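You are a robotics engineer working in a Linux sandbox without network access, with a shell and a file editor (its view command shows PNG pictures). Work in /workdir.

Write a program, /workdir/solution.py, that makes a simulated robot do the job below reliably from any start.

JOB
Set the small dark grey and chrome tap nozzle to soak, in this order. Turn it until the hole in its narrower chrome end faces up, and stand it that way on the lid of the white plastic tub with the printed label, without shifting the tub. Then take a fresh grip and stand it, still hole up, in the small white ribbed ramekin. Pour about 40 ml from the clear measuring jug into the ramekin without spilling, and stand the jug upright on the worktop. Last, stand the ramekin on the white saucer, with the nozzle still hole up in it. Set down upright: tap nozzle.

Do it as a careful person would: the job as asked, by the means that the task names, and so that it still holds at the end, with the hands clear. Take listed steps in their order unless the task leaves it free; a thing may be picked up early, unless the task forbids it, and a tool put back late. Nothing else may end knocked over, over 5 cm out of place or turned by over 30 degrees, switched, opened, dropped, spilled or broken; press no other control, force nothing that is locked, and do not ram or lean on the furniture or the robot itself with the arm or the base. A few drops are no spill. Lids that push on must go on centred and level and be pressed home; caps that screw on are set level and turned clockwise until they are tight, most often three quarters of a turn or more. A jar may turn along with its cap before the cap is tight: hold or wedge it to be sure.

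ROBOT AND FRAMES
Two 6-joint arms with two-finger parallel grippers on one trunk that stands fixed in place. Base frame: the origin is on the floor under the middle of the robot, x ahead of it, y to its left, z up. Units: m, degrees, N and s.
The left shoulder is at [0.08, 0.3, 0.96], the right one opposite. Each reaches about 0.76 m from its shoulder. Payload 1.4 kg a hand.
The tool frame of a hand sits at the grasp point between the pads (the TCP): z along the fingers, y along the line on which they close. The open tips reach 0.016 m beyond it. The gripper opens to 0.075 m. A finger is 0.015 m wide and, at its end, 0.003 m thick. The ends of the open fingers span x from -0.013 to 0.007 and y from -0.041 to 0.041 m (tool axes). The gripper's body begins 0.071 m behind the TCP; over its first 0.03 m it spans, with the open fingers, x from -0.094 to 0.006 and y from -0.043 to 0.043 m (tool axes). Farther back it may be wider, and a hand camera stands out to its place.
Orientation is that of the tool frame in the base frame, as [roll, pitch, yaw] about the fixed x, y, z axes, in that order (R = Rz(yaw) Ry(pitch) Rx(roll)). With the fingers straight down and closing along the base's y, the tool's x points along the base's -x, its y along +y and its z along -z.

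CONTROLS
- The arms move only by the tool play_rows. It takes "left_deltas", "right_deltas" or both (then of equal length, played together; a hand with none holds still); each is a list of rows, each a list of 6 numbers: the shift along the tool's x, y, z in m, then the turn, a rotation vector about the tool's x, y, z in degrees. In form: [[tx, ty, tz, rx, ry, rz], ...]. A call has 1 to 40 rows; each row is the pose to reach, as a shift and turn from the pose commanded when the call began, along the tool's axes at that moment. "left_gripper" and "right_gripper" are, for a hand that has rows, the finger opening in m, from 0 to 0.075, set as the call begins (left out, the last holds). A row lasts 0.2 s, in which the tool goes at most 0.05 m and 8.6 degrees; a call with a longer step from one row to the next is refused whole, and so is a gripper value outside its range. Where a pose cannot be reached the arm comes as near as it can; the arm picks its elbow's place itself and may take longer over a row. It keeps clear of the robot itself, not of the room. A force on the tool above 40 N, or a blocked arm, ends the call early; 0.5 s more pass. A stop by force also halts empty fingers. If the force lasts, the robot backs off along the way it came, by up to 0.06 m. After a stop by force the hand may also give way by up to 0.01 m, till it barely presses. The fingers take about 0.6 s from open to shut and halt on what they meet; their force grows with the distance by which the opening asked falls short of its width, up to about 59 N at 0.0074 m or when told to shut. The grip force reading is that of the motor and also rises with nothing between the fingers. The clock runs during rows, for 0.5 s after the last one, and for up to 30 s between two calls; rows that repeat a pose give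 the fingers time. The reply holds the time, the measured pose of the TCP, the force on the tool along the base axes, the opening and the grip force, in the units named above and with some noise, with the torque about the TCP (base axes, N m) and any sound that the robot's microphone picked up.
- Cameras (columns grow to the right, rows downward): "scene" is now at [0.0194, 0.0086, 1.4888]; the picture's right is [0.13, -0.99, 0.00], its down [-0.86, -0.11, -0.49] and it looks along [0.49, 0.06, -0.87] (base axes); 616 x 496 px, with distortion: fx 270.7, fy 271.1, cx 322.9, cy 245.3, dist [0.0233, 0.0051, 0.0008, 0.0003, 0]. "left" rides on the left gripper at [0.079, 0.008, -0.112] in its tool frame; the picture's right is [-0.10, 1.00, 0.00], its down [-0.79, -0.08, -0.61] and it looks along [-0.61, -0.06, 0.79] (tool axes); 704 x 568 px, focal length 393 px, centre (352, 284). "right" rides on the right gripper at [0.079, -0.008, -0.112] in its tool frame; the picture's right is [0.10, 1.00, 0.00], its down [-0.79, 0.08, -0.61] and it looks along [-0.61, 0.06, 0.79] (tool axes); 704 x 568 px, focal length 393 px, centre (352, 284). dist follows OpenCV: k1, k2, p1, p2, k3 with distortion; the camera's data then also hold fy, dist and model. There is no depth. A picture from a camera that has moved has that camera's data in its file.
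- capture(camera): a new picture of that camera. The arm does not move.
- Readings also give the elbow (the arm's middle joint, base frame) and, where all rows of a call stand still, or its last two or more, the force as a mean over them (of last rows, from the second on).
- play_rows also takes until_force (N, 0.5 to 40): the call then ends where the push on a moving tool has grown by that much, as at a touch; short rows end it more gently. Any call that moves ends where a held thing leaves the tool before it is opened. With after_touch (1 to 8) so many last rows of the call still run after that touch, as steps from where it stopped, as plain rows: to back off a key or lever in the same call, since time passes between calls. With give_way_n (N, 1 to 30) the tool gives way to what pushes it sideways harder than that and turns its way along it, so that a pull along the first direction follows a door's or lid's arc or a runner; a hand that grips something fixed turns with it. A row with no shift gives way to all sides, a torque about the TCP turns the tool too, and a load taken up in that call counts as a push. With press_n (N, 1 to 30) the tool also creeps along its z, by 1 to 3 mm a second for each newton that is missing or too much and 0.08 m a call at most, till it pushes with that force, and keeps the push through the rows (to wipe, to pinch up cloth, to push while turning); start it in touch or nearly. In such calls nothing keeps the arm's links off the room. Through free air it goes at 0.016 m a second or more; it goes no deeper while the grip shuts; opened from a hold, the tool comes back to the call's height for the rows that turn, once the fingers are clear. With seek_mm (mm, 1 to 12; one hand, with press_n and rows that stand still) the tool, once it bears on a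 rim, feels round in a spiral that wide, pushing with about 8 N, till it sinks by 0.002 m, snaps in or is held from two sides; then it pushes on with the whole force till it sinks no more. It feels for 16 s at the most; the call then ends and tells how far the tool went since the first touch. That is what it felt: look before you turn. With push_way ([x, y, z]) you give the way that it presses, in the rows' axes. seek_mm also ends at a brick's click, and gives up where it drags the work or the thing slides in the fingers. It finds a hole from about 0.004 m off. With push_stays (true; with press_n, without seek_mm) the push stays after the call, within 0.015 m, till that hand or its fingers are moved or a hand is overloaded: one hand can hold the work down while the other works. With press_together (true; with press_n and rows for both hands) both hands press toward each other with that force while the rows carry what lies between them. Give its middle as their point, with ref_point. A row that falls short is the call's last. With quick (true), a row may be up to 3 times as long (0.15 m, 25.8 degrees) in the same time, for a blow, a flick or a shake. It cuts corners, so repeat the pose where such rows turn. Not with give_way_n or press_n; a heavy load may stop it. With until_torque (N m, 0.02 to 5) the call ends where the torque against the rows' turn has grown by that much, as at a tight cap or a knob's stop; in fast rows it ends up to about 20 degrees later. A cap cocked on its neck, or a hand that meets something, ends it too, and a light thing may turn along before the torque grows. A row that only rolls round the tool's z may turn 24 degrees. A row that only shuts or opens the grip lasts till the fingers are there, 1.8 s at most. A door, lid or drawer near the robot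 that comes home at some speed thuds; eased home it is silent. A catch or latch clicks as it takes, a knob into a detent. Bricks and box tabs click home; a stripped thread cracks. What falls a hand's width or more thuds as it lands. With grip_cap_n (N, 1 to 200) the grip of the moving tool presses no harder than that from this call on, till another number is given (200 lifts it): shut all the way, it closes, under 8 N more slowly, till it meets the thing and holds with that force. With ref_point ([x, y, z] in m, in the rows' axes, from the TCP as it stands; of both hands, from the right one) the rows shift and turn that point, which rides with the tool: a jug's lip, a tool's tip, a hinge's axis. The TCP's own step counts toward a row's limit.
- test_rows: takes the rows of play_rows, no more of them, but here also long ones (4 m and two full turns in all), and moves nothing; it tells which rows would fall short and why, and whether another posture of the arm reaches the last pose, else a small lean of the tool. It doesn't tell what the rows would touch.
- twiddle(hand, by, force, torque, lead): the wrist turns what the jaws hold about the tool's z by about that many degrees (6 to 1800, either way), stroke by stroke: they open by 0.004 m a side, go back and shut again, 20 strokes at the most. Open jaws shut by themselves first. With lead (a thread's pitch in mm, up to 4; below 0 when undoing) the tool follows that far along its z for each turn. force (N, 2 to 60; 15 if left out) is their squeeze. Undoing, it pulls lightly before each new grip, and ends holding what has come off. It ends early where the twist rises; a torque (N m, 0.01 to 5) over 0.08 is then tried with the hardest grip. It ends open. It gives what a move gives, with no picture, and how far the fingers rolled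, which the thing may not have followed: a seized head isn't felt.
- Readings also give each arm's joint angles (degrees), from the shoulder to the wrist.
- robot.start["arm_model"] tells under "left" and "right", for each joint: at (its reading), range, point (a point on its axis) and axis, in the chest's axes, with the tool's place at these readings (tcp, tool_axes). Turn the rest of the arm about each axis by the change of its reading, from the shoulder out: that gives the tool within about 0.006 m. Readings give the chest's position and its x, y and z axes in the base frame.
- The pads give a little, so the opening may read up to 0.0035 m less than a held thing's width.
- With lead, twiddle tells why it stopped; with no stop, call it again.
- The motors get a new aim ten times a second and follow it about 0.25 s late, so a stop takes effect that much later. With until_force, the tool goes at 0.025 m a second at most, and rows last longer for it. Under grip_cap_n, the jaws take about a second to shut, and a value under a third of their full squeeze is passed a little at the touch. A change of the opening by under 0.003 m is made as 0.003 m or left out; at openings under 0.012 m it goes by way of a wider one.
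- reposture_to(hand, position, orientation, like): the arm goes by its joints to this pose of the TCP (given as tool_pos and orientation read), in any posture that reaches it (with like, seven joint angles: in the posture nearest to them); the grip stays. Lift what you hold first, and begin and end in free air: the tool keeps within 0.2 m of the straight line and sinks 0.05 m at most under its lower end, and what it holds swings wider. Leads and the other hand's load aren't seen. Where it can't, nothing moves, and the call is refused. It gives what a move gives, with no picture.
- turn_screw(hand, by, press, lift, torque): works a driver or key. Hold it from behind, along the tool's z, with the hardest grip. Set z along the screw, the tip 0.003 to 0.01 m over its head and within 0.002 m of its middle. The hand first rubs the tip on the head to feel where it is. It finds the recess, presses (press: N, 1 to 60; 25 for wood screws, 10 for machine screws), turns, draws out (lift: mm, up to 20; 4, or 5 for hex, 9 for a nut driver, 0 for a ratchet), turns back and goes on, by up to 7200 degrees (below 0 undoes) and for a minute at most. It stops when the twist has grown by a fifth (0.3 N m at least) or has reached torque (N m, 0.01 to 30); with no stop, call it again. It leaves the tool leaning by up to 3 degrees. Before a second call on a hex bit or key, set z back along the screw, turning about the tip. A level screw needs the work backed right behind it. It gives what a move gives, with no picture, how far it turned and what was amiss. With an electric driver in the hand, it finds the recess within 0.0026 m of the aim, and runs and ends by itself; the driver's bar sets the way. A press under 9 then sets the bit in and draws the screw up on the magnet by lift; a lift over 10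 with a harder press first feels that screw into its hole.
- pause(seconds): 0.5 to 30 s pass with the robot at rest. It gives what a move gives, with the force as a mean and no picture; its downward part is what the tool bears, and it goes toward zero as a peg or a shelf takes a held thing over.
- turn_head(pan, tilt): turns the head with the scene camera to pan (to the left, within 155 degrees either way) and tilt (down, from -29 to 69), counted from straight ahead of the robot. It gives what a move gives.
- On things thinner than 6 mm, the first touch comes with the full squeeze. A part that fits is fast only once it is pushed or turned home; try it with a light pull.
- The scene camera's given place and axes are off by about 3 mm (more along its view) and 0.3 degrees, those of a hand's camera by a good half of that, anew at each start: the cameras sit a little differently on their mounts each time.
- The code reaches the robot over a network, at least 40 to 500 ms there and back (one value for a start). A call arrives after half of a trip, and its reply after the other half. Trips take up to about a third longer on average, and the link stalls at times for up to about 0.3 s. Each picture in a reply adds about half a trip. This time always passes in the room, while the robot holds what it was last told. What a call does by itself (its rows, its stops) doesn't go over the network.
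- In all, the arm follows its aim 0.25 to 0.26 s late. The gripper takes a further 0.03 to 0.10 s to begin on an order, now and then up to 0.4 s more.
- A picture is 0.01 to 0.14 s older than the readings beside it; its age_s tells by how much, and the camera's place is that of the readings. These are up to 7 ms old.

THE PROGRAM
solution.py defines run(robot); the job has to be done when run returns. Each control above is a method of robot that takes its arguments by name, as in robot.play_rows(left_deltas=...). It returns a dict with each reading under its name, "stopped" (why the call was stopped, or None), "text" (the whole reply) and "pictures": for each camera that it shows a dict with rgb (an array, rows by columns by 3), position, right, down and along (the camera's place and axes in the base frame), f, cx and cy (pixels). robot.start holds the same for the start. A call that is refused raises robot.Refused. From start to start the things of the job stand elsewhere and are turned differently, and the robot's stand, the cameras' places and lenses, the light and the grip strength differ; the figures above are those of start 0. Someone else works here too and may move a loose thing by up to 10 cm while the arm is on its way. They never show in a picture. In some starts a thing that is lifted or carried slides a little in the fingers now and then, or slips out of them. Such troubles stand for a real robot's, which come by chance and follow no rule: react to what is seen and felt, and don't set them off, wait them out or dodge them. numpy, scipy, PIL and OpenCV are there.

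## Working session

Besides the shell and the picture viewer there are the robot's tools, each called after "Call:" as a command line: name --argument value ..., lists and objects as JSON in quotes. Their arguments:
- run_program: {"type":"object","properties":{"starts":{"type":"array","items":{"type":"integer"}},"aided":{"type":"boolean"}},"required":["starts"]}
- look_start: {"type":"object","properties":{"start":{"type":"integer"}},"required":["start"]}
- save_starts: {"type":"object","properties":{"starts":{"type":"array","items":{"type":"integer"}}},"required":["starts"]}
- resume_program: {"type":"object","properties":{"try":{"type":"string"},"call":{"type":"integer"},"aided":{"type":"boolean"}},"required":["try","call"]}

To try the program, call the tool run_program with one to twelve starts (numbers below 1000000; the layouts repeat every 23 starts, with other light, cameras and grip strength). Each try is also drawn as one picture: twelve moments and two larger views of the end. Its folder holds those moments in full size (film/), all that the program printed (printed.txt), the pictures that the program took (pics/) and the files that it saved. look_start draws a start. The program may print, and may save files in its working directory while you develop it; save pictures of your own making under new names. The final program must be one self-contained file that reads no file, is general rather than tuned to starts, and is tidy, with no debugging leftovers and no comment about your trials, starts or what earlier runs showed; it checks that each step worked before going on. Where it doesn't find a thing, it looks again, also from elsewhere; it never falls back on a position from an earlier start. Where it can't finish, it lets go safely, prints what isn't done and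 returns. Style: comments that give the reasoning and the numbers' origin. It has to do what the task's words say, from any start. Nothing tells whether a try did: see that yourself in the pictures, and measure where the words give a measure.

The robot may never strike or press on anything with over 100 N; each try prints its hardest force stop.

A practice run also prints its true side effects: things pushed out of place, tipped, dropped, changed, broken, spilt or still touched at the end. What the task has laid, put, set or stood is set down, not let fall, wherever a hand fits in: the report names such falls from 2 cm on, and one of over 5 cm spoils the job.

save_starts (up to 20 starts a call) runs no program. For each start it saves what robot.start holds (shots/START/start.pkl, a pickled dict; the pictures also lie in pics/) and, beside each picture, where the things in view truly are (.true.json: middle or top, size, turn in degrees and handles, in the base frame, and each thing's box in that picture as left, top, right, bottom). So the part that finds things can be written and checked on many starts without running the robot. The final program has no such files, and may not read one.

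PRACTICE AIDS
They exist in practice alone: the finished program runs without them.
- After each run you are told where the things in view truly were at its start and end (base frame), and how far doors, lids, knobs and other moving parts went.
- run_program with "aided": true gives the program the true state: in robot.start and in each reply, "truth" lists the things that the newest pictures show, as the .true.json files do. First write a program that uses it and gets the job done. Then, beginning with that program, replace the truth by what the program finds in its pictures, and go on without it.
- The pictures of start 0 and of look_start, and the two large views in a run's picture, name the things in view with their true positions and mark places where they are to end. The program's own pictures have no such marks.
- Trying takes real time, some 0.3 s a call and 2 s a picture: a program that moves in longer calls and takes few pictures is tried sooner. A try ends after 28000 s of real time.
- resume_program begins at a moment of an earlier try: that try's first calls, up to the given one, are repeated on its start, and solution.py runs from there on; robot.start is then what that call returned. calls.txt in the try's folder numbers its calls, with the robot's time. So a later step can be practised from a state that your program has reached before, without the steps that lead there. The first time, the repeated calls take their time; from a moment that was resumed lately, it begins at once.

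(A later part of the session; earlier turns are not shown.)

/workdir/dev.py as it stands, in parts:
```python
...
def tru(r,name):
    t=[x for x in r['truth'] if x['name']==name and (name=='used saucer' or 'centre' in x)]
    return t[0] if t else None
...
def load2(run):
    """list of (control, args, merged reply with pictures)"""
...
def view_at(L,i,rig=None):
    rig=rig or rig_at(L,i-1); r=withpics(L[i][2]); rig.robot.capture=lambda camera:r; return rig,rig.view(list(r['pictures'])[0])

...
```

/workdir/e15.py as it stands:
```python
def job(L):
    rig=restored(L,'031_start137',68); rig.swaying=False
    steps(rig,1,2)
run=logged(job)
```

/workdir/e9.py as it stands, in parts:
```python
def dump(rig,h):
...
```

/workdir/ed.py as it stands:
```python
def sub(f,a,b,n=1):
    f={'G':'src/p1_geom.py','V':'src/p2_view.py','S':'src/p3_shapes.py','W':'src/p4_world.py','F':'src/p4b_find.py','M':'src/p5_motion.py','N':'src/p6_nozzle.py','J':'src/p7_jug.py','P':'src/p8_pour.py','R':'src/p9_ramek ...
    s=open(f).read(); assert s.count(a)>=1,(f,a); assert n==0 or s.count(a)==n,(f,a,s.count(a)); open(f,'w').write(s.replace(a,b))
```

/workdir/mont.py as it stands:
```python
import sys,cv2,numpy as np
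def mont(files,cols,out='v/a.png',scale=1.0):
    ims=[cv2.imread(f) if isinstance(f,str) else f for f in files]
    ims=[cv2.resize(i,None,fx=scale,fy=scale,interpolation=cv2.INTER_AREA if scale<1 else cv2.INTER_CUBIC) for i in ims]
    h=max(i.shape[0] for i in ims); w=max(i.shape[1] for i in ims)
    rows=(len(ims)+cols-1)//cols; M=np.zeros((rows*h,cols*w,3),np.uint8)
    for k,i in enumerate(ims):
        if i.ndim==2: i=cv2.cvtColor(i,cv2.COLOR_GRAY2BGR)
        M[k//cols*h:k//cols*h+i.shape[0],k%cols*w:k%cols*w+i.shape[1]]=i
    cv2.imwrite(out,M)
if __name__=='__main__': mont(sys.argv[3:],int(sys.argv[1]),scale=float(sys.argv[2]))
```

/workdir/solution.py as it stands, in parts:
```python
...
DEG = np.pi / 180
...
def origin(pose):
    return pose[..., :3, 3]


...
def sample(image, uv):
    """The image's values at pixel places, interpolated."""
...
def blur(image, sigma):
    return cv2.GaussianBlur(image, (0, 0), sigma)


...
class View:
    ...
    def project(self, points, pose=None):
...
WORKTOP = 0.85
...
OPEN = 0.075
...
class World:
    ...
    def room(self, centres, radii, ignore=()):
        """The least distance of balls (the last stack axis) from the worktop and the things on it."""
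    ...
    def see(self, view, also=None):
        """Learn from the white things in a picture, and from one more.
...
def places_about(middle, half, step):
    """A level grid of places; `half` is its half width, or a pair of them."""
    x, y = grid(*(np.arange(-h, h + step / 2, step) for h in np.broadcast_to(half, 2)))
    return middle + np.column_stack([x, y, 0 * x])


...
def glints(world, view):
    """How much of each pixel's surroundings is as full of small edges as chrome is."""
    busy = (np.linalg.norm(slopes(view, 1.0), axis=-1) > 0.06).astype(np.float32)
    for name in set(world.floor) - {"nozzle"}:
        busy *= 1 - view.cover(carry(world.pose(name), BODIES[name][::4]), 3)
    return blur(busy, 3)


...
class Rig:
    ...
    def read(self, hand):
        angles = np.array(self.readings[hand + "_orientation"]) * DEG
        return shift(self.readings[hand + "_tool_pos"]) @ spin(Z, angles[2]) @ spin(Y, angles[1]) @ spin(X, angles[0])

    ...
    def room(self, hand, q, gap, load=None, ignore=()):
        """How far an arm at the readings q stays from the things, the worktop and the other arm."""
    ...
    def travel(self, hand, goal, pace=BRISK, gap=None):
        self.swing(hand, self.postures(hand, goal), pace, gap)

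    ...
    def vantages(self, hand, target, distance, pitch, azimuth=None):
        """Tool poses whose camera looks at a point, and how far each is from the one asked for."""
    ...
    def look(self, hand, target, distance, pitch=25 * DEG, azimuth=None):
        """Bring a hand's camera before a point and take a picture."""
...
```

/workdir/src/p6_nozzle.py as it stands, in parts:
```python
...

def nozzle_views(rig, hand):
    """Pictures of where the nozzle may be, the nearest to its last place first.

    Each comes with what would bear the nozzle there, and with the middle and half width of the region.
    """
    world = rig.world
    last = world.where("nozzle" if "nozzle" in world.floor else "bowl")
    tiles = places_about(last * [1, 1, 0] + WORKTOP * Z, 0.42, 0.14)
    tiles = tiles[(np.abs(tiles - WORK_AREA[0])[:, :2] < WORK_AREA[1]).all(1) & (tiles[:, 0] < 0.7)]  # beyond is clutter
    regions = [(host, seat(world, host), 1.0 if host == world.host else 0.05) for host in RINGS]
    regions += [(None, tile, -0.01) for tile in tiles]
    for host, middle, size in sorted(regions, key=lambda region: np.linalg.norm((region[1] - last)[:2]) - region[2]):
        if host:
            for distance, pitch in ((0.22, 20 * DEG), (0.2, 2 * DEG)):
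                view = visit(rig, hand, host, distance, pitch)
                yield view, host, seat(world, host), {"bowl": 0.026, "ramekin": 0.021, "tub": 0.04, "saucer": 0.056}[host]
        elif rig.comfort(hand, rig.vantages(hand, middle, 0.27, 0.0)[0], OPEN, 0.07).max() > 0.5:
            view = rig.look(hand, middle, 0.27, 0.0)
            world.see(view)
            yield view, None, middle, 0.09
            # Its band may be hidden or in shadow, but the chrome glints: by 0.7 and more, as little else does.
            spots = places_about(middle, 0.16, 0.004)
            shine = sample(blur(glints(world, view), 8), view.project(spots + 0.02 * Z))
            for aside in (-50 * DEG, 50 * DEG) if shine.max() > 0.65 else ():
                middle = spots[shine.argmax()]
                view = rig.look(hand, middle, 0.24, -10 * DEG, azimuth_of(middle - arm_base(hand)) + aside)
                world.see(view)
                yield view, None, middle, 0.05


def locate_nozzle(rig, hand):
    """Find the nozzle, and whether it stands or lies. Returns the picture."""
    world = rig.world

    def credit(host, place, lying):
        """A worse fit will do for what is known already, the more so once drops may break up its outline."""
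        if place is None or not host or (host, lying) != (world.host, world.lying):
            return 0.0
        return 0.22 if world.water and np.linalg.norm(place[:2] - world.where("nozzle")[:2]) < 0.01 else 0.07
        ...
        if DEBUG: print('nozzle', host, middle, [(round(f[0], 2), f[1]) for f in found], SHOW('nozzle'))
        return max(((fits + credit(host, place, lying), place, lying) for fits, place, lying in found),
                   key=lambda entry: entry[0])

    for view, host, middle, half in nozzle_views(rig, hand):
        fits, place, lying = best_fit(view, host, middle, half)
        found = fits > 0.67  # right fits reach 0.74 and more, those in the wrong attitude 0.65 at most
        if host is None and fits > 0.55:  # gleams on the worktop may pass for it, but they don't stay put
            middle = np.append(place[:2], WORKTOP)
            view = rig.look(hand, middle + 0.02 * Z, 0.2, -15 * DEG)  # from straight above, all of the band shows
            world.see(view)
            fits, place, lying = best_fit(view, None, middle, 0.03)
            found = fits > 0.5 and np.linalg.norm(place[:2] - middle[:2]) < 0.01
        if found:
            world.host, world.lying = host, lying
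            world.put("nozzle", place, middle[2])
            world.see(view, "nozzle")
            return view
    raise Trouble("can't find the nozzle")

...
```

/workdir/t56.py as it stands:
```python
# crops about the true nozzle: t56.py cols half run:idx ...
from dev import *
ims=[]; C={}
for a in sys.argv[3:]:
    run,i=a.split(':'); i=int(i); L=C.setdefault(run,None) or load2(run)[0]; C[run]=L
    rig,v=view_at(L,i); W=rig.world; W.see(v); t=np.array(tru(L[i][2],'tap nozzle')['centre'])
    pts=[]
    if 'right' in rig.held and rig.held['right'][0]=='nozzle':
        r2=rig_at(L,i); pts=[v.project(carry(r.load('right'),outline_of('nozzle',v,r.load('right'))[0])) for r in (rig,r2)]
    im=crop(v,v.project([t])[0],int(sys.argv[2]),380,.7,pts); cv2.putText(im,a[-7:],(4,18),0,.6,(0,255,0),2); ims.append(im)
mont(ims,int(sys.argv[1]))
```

View /workdir/v/a.png

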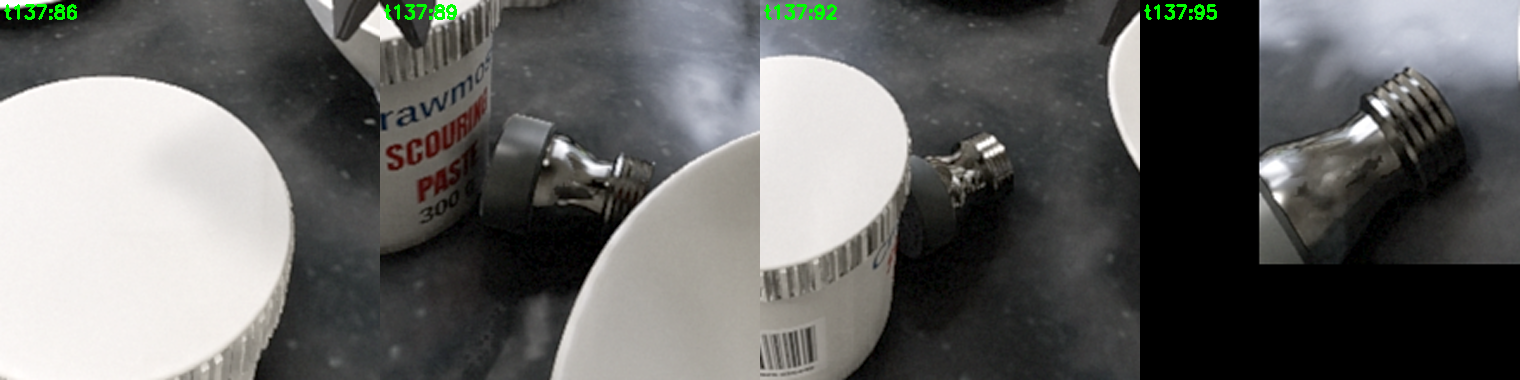

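```bash
cd /workdir && cat > m7.py <<'E'
from ed import sub
s=open('src/p6_nozzle.py').read()
a=s.index('        elif rig.comfort(hand, rig.vantages'); b=s.index('def locate_nozzle')
new='''        elif view := peer(rig, hand, middle, 0.27):
            yield view, None, middle, 0.09
            # Its band may be hidden or in shadow, but the chrome glints: by 0.7 and more, as little else does.
            spots = places_about(middle, 0.16, 0.004)
            shine = sample(blur(glints(world, view), 8), view.project(spots + 0.02 * Z))
            if shine.max() > 0.65 and (view := peer(rig, hand, spots[shine.argmax()], 0.24)):
                yield view, None, spots[shine.argmax()], 0.05


'''
s=s[:a]+new+s[b:]
s=s.replace('''def nozzle_views(''','''def peer(rig, hand, point, distance):
    """Look down at a point of the worktop, from where the vessels hide least. Returns the picture, or None."""
    world = rig.world
    poses, cost = rig.vantages(hand, point + 0.02 * Z, distance, -10 * DEG)
    comfort = rig.comfort(hand, poses, OPEN, 0.07)
    if comfort.max() < 0.5:
        return None
    sight = origin(poses @ world.mounts[hand]) - point
    hidden = 0.04 - world.room(point + np.linspace(0.1, 0.7, 9)[:, None] * sight[:, None], 0.0, ["nozzle", "worktop"])
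    rig.travel(hand, poses[np.argmin(cost + 10 * np.maximum(0.5 - comfort, 0) + 30 * np.maximum(hidden, 0))], gap=OPEN)
    view = rig.view(hand)
    world.see(view)
    return view


def nozzle_views(''')
open('src/p6_nozzle.py','w').write(s)
sub('N','''            middle = np.append(place[:2], WORKTOP)
            view = rig.look(hand, middle + 0.02 * Z, 0.2, -15 * DEG)  # from straight above, all of the band shows
            world.see(view)
            fits, place''','''            middle = np.append(place[:2], WORKTOP)
            view = peer(rig, hand, middle, 0.19) or view
            fits, place''')
E
python m7.py; cat src/p*.py harness.py e15.py > solution.py; python -c "import solution"
```

```text
(no output)
```

Call:
resume_program --try "031_start137" --call 68 --aided true

```text
start 137: the program ran to its end; ended at 658 s after 243 calls; force stops 0; side effects: none; picture: runs/033_start137/film.png
truly, at the start (base frame, m): tap nozzle middle [0.555, -0.302, 0.876], turned 159.0 degrees; tub lid middle [0.423, -0.109, 0.936], turned 118.0 degrees; ramekin top [0.512, 0.054, 0.858], turned 122.0 degrees; measuring jug middle [0.463, 0.276, 0.922], turned 160.0 degrees; ramekin middle [0.512, 0.054, 0.873], turned 122.0 degrees; right worktop top [0.72, -0.15, 0.85], turned -90.0 degrees; used saucer top [0.709, -0.09, 0.856], turned 118.0 degrees; scouring paste tub middle [0.423, -0.109, 0.896], turned 118.0 degrees; noodle bowl middle [0.55, -0.3, 0.892], turned -90.0 degrees; mug middle [0.695, 0.42, 0.897], turned 145.0 degrees; sink plug middle [0.688, 0.533, 0.865], turned -90.0 degrees; tumbler middle [0.715, 0.325, 0.896], turned -90.0 degrees; top drawer middle [0.674, 0.25, 0.734], slid to 0.0 (shut 0.0, open 0.575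); teaspoon middle [0.685, 0.205, 0.857], turned -68.0 degrees; left food cupboard door middle [0.429, -0.251, 0.486], turned to 0.0 degrees (shut 0.0, open 108.0); second drawer middle [0.674, 0.25, 0.6], slid to 0.0 (shut 0.0, open 0.575)
truly, at the end (base frame, m): tap nozzle middle [0.49, -0.151, 0.868], turned 45.0 degrees; tub lid middle [0.423, -0.109, 0.936], turned 118.0 degrees; ramekin top [0.512, 0.054, 0.858], turned 122.0 degrees; measuring jug middle [0.463, 0.276, 0.922], turned 160.0 degrees; ramekin middle [0.512, 0.054, 0.873], turned 122.0 degrees; right worktop top [0.72, -0.15, 0.85], turned -90.0 degrees; used saucer top [0.709, -0.09, 0.856], turned 118.0 degrees; rice bowl middle [0.52, -0.71, 0.884], turned -90.0 degrees; noodle bowl middle [0.538, -0.303, 0.892], turned -89.0 degrees
truly, parts that move: top drawer slides from 0 (shut) to 575 (open) mm: 0 at the start, 0 to 0 on the way, 0 at the end; left food cupboard door turns from 0 (shut) to 108 (open) degrees: 0 at the start, 0 to 0 on the way, 0 at the end; second drawer slides from 0 (shut) to 575 (open) mm: 0 at the start, 0 to 0 on the way, 0 at the end; kettle switch turns from 0 (shut) to 14 (open) degrees: 0 at the start, 0 to 0 on the way, 0 at the end; kettle lid turns from 0 (shut) to 82 (open) degrees: -0 at the start, -0 to -0 on the way, -0 at the end; kitchen scale tare button slides from 0 (shut) to 2 (open) mm: -0 at the start, -0 to -0 on the way, -0 at the end; electric pot heat dial turns from 210 (shut) to 0 (open) degrees: 210 at the start, 210 to 210 on the way, 210 at the end
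149 Trouble can't find the nozzle
231 Trouble can't find the nozzle
310 Trouble can't find the nozzle
```

```bash
cd /workdir && sed 's/np.float64//g; s/array//g; s/nozzle:.*//' runs/033_start137/dbg.txt | cut -c1-170 | head -16; python t56.py 4 110 033_start137:83 033_start137:86 033_start137:89 033_start137:104 033_start137:107 033_start137:110 033_start137:113 033_start137:116
```

```text
77 nozzle tub [ 0.4245 -0.1077  0.945 ] [(0.0, None), (0.0, None)] 
80 nozzle tub [ 0.4245 -0.1077  0.945 ] [(0.0, None), (0.0, None)] 
83 nozzle None [ 0.4678 -0.1341  0.85  ] [((0.43), ([ 0.452 , -0.1115,  0.0065])), ((0.45), ([ 0.4913, -0.1526, -0.5548]))] 
86 nozzle None [ 0.4998 -0.1541  0.85  ] [((0.37), ([ 0.4616, -0.1543, -0.0026])), ((0.51), ([ 0.5177, -0.1613, -1.4449]))] 
89 nozzle bowl [ 0.5411 -0.301   0.857 ] [(0.0, None), (0.0, None)] 
92 nozzle bowl [ 0.5411 -0.301   0.857 ] [(0.0, None), (0.0, None)] 
95 nozzle ramekin [0.5126 0.0559 0.858 ] [((0.48), ([ 0.5036,  0.0407, -0.002 ])), ((0.51), ([0.5202, 0.0473, 2.7814]))] 
98 nozzle ramekin [0.5126 0.0559 0.858 ] [((0.53), ([ 0.5123,  0.0376, -0.0056])), ((0.55), ([0.5216, 0.0494, 2.8433]))] 
101 nozzle None [ 0.3278 -0.1341  0.85  ] [((0.41), ([ 0.391 , -0.0587,  0.0031])), ((0.48), ([ 0.3904, -0.0665,  2.2102]))] 
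104 nozzle None [ 0.4678 -0.2741  0.85  ] [((0.17), ([ 0.4084, -0.194 , -0.0154])), ((0.17), ([ 0.4874, -0.1868, -2.0973]))] 
107 nozzle None [ 0.5038 -0.1541  0.85  ] [((0.38), ([ 0.4643, -0.1429,  0.0161])), ((0.48), ([ 0.5052, -0.1364,  2.3123]))] 
110 nozzle None [0.4678 0.0059 0.85  ] [((0.42), ([ 0.49  ,  0.0449, -0.0067])), ((0.47), ([0.471 , 0.0995, 1.8164]))] 
113 nozzle None [ 0.6078 -0.1341  0.85  ] [(0.0, None), ((0.16), ([ 0.6094, -0.0712, -1.5802]))] 
116 nozzle saucer [ 0.7106 -0.0875  0.856 ] [(0.0, None), ((0.21), ([ 0.7635, -0.0921,  0.9489]))] 
119 nozzle saucer [ 0.7107 -0.0875  0.856 ] [(0.0, None), ((0.32), ([ 0.7641, -0.0714, -1.2677]))] 
122 nozzle None [ 0.3278 -0.2741  0.85  ] [((0.2), ([ 0.3281, -0.3511,  0.0066])), ((0.27), ([ 0.3211, -0.3454,  3.0259]))] 
```

View /workdir/v/a.png

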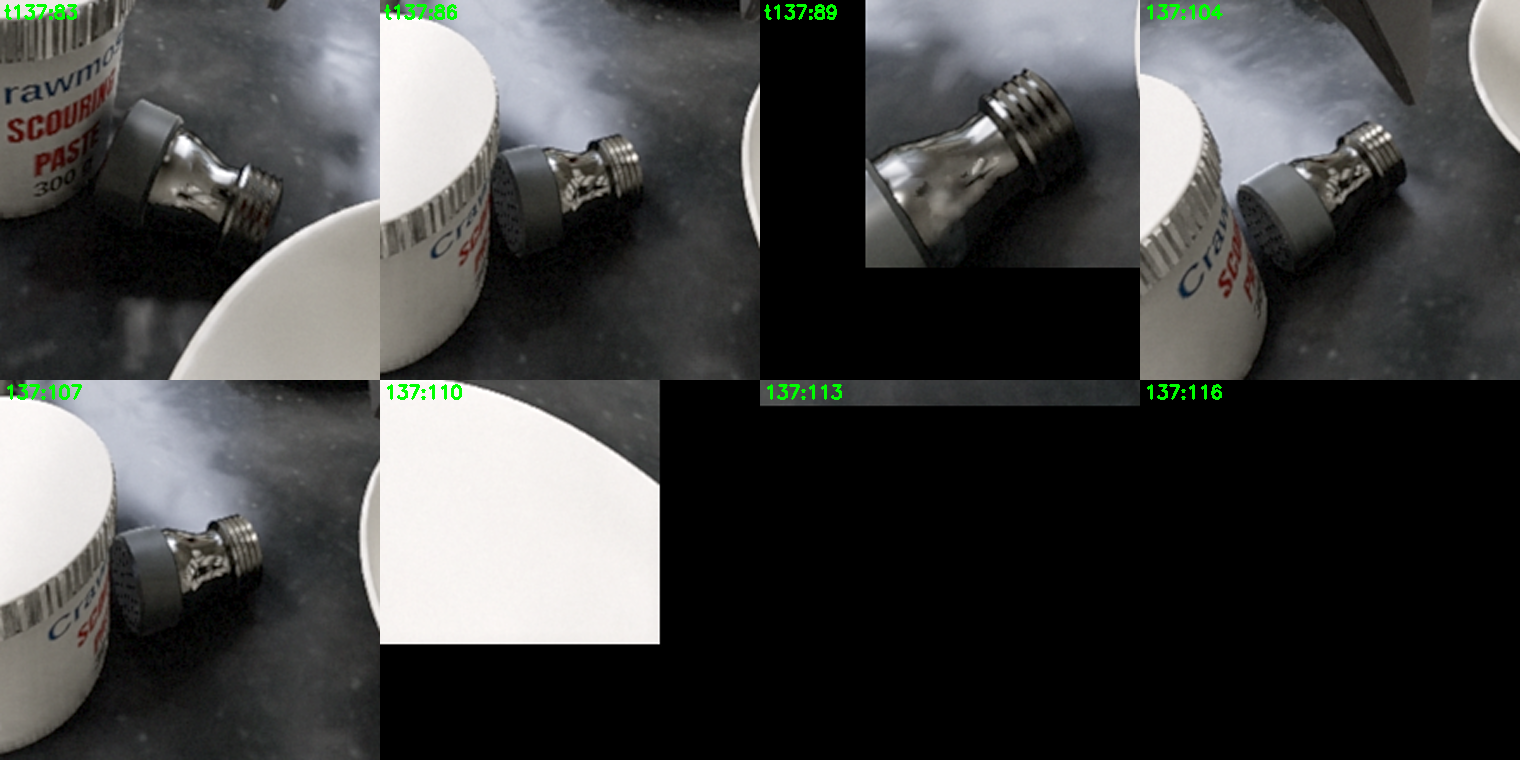

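```bash
cd /workdir && grep -h "nozzle None" runs/029_start117/dbg.txt | sed 's/np.float64//g; s/array//g' | cut -c1-200; cat > t92.py <<'E'
from dev import *
# cache worktop views
out=[]
for run,ids in [('029_start117',[64,67,73,76,96,99]),('023_start117',[82,91,94,85,97,100,109,112,127]),('031_start137',[80,98,113,101,104,116,125,128]),('032_start137',[83,89,92,110,116,119,107,125]),('033_start137',[83,86,104,107,101,110,113,122])]:
    L,_=load2(run)
    for i in ids:
        l=[l for l in open(f'runs/{run}/dbg.txt') if l.startswith(f'{i} nozzle None')][0]; mid=np.array(l.split('[')[1].split(']')[0].split(),float)
        rig,v=view_at(L,i); W=rig.world; W.see(v); t=tru(L[i][2],'tap nozzle'); t=np.array(t['centre']) if t else np.array([.49,-.151,.868]) if '137' in run else np.array([9,9,9.])
        out.append((f'{run[:3]}:{i}',W.__dict__,v.__dict__,mid,t))
pickle.dump(out,open('wt.pkl','wb'))
E
python t92.py; ls -la wt.pkl
```

```text
64 nozzle None [0.4742 0.0008 0.85  ] [((0.35), ([ 0.4467,  0.045 , -0.002 ])), ((0.66), ([0.4332, 0.0138, 1.7036]))] nozzle:[0.434, 0.01, 0.868] y-172 t95
67 nozzle None [0.4332 0.0138 0.85  ] [((0.37), ([ 0.4598,  0.0158, -0.0034])), ((0.84), ([0.4333, 0.0118, 1.7034]))] nozzle:[0.434, 0.01, 0.868] y-172 t95
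73 nozzle None [ 0.4375 -0.0153  0.85  ] [((0.36), ([ 0.4472,  0.0459, -0.0083])), ((0.64), ([0.4327, 0.0137, 1.7137]))] nozzle:[0.434, 0.01, 0.868] y-172 t95
76 nozzle None [0.4327 0.0137 0.85  ] [((0.36), ([0.4599, 0.0161, 0.0027])), ((0.64), ([0.4316, 0.0129, 1.7765]))] nozzle:[0.434, 0.01, 0.868] y-172 t95
96 nozzle None [ 0.433  -0.2354  0.85  ] [((0.35), ([ 0.411 , -0.2067, -0.0062])), ((0.91), ([ 0.421 , -0.2102,  2.0159]))] nozzle:[0.422, -0.213, 0.868] y-154 t95
99 nozzle None [ 0.421  -0.2102  0.85  ] [((0.29), ([ 0.3954, -0.2161,  0.0072])), ((0.86), ([ 0.4211, -0.2101,  1.9967]))] nozzle:[0.422, -0.213, 0.868] y-154 t95
-rw-r--r-- 1 agent agent 281953687 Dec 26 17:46 wt.pkl
```

```bash
cd /workdir && wc -l src/p*.py && ls && cat e0.py e14.py e15.py && cat ed.py
```

```text
   167 src/p1_geom.py
   168 src/p2_view.py
   119 src/p3_shapes.py
   293 src/p4_world.py
   200 src/p4b_find.py
   397 src/p5_motion.py
   361 src/p6_nozzle.py
   140 src/p7_jug.py
   173 src/p8_pour.py
   126 src/p9_ramekin.py
  2144 total
bak
base.py
cal.pkl
cam.py
dev.py
e0.py
e1.py
e10.py
e11.py
e12.py
e13.py
e14.py
e15.py
e2.py
e3.py
e4.py
e5.py
e6.py
e7.py
e8.py
e9.py
ed.py
ev.py
fit.py
harness.py
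holeviews.pkl
jugviews.pkl
kin.py
lib.py
m1.py
m2.py
m3.py
m4.py
m5.py
m6.py
m7.py
mont.py
nozviews.pkl
o1.txt
o2.txt
pics
runs
runs_x
shots
sl.py
sl2.py
solution.py
src
start0
t1.py
t10.py
t11.py
t12.py
t13.py
t14.py
t15.py
t16.py
t17.py
t18.py
t19.py
t2.py
t20.py
t21.py
t22.py
t23.py
t24.py
t25.py
t26.py
t27.py
t28.py
t29.py
t3.py
t30.py
t31.py
t32.py
t33.py
t34.py
t35.py
t36.py
t37.py
t38.py
t39.py
t4.py
t40.py
t41.py
t42.py
t43.py
t44.py
t45.py
t46.py
t47.py
t48.py
t49.py
t5.py
t50.py
t51.py
t52.py
t53.py
t54.py
t55.py
t56.py
t57.py
t58.py
t59.py
t6.py
t60.py
t61.py
t62.py
t63.py
t64.py
t65.py
t66.py
t67.py
t68.py
t69.py
t7.py
t70.py
t71.py
t72.py
t73.py
t74.py
t75.py
t76.py
t77.py
t78.py
t79.py
t8.py
t80.py
t81.py
t82.py
t83.py
t84.py
t85.py
t86.py
t87.py
t88.py
t89.py
t9.py
t90.py
t91.py
t92.py
tab.py
tl.py
tp.py
tv.py
v
wt.pkl
wtviews.pkl
x.py
run=logged(run)
_rng=np.random.default_rng(1); _n={}
def fake(rig,name):
    W=rig.world; p=W.where(name); r={'bowl':.095,'tub':.05,'ramekin':.046,'saucer':.075,'jug':.06}[name]; h={'bowl':.08,'tub':.08,'ramekin':.04,'saucer':.015,'jug':.06}[name]
    for _ in range(400):
        d=_rng.uniform(.03,.09)*level(np.array(_rng.uniform(0,6.3))); c=p+d
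        if (.42<c[0]<.56 or name=='saucer' and .55<c[0]<p[0]+.005) and W.room((circle(r,h,24)+c)[None],0.,[name,'nozzle','worktop'])[0]>.01: break
    else: print('!','no fake for',name); return
    W.x[W.slot[name][:2]]+=d[:2]
    if W.host==name: W.x[W.slot['nozzle'][:2]]+=d[:2]
    print('!','fake',name,(d[:2]*1e3).round())
_reach=reach_for
def reach_for(rig,hand,name,*a):
    thing=rig.world.host if name=='nozzle' else name
    if thing and ('r',name,thing) not in _n: _n['r',name,thing]=1; fake(rig,thing)
    return _reach(rig,hand,name,*a)
_take=Rig.take
def take(rig,hand,name,widths,*a):
    host=rig.world.host; _take(rig,hand,name,widths,*a)
    thing={'nozzle':'ramekin' if host=='tub' else 'tub','jug':'ramekin' if widths[1]>.01 else None,'ramekin':'saucer'}[name]
    if thing and ('t',name,thing) not in _n: _n['t',name,thing]=1; fake(rig,thing)
Rig.take=take
_job=run
def job(robot):
    global _rng; _n.clear(); _rng=np.random.default_rng(int(robot.start['left_tool_pos'][0]*1e4)); _job(robot)
run=logged(job)
def job(L):
    rig=restored(L,'031_start137',68); rig.swaying=False
    steps(rig,1,2)
run=logged(job)
def sub(f,a,b,n=1):
    f={'G':'src/p1_geom.py','V':'src/p2_view.py','S':'src/p3_shapes.py','W':'src/p4_world.py','F':'src/p4b_find.py','M':'src/p5_motion.py','N':'src/p6_nozzle.py','J':'src/p7_jug.py','P':'src/p8_pour.py','R':'src/p9_ramekin.py'}.get(f,f)
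    s=open(f).read(); assert s.count(a)>=1,(f,a); assert n==0 or s.count(a)==n,(f,a,s.count(a)); open(f,'w').write(s.replace(a,b))
```

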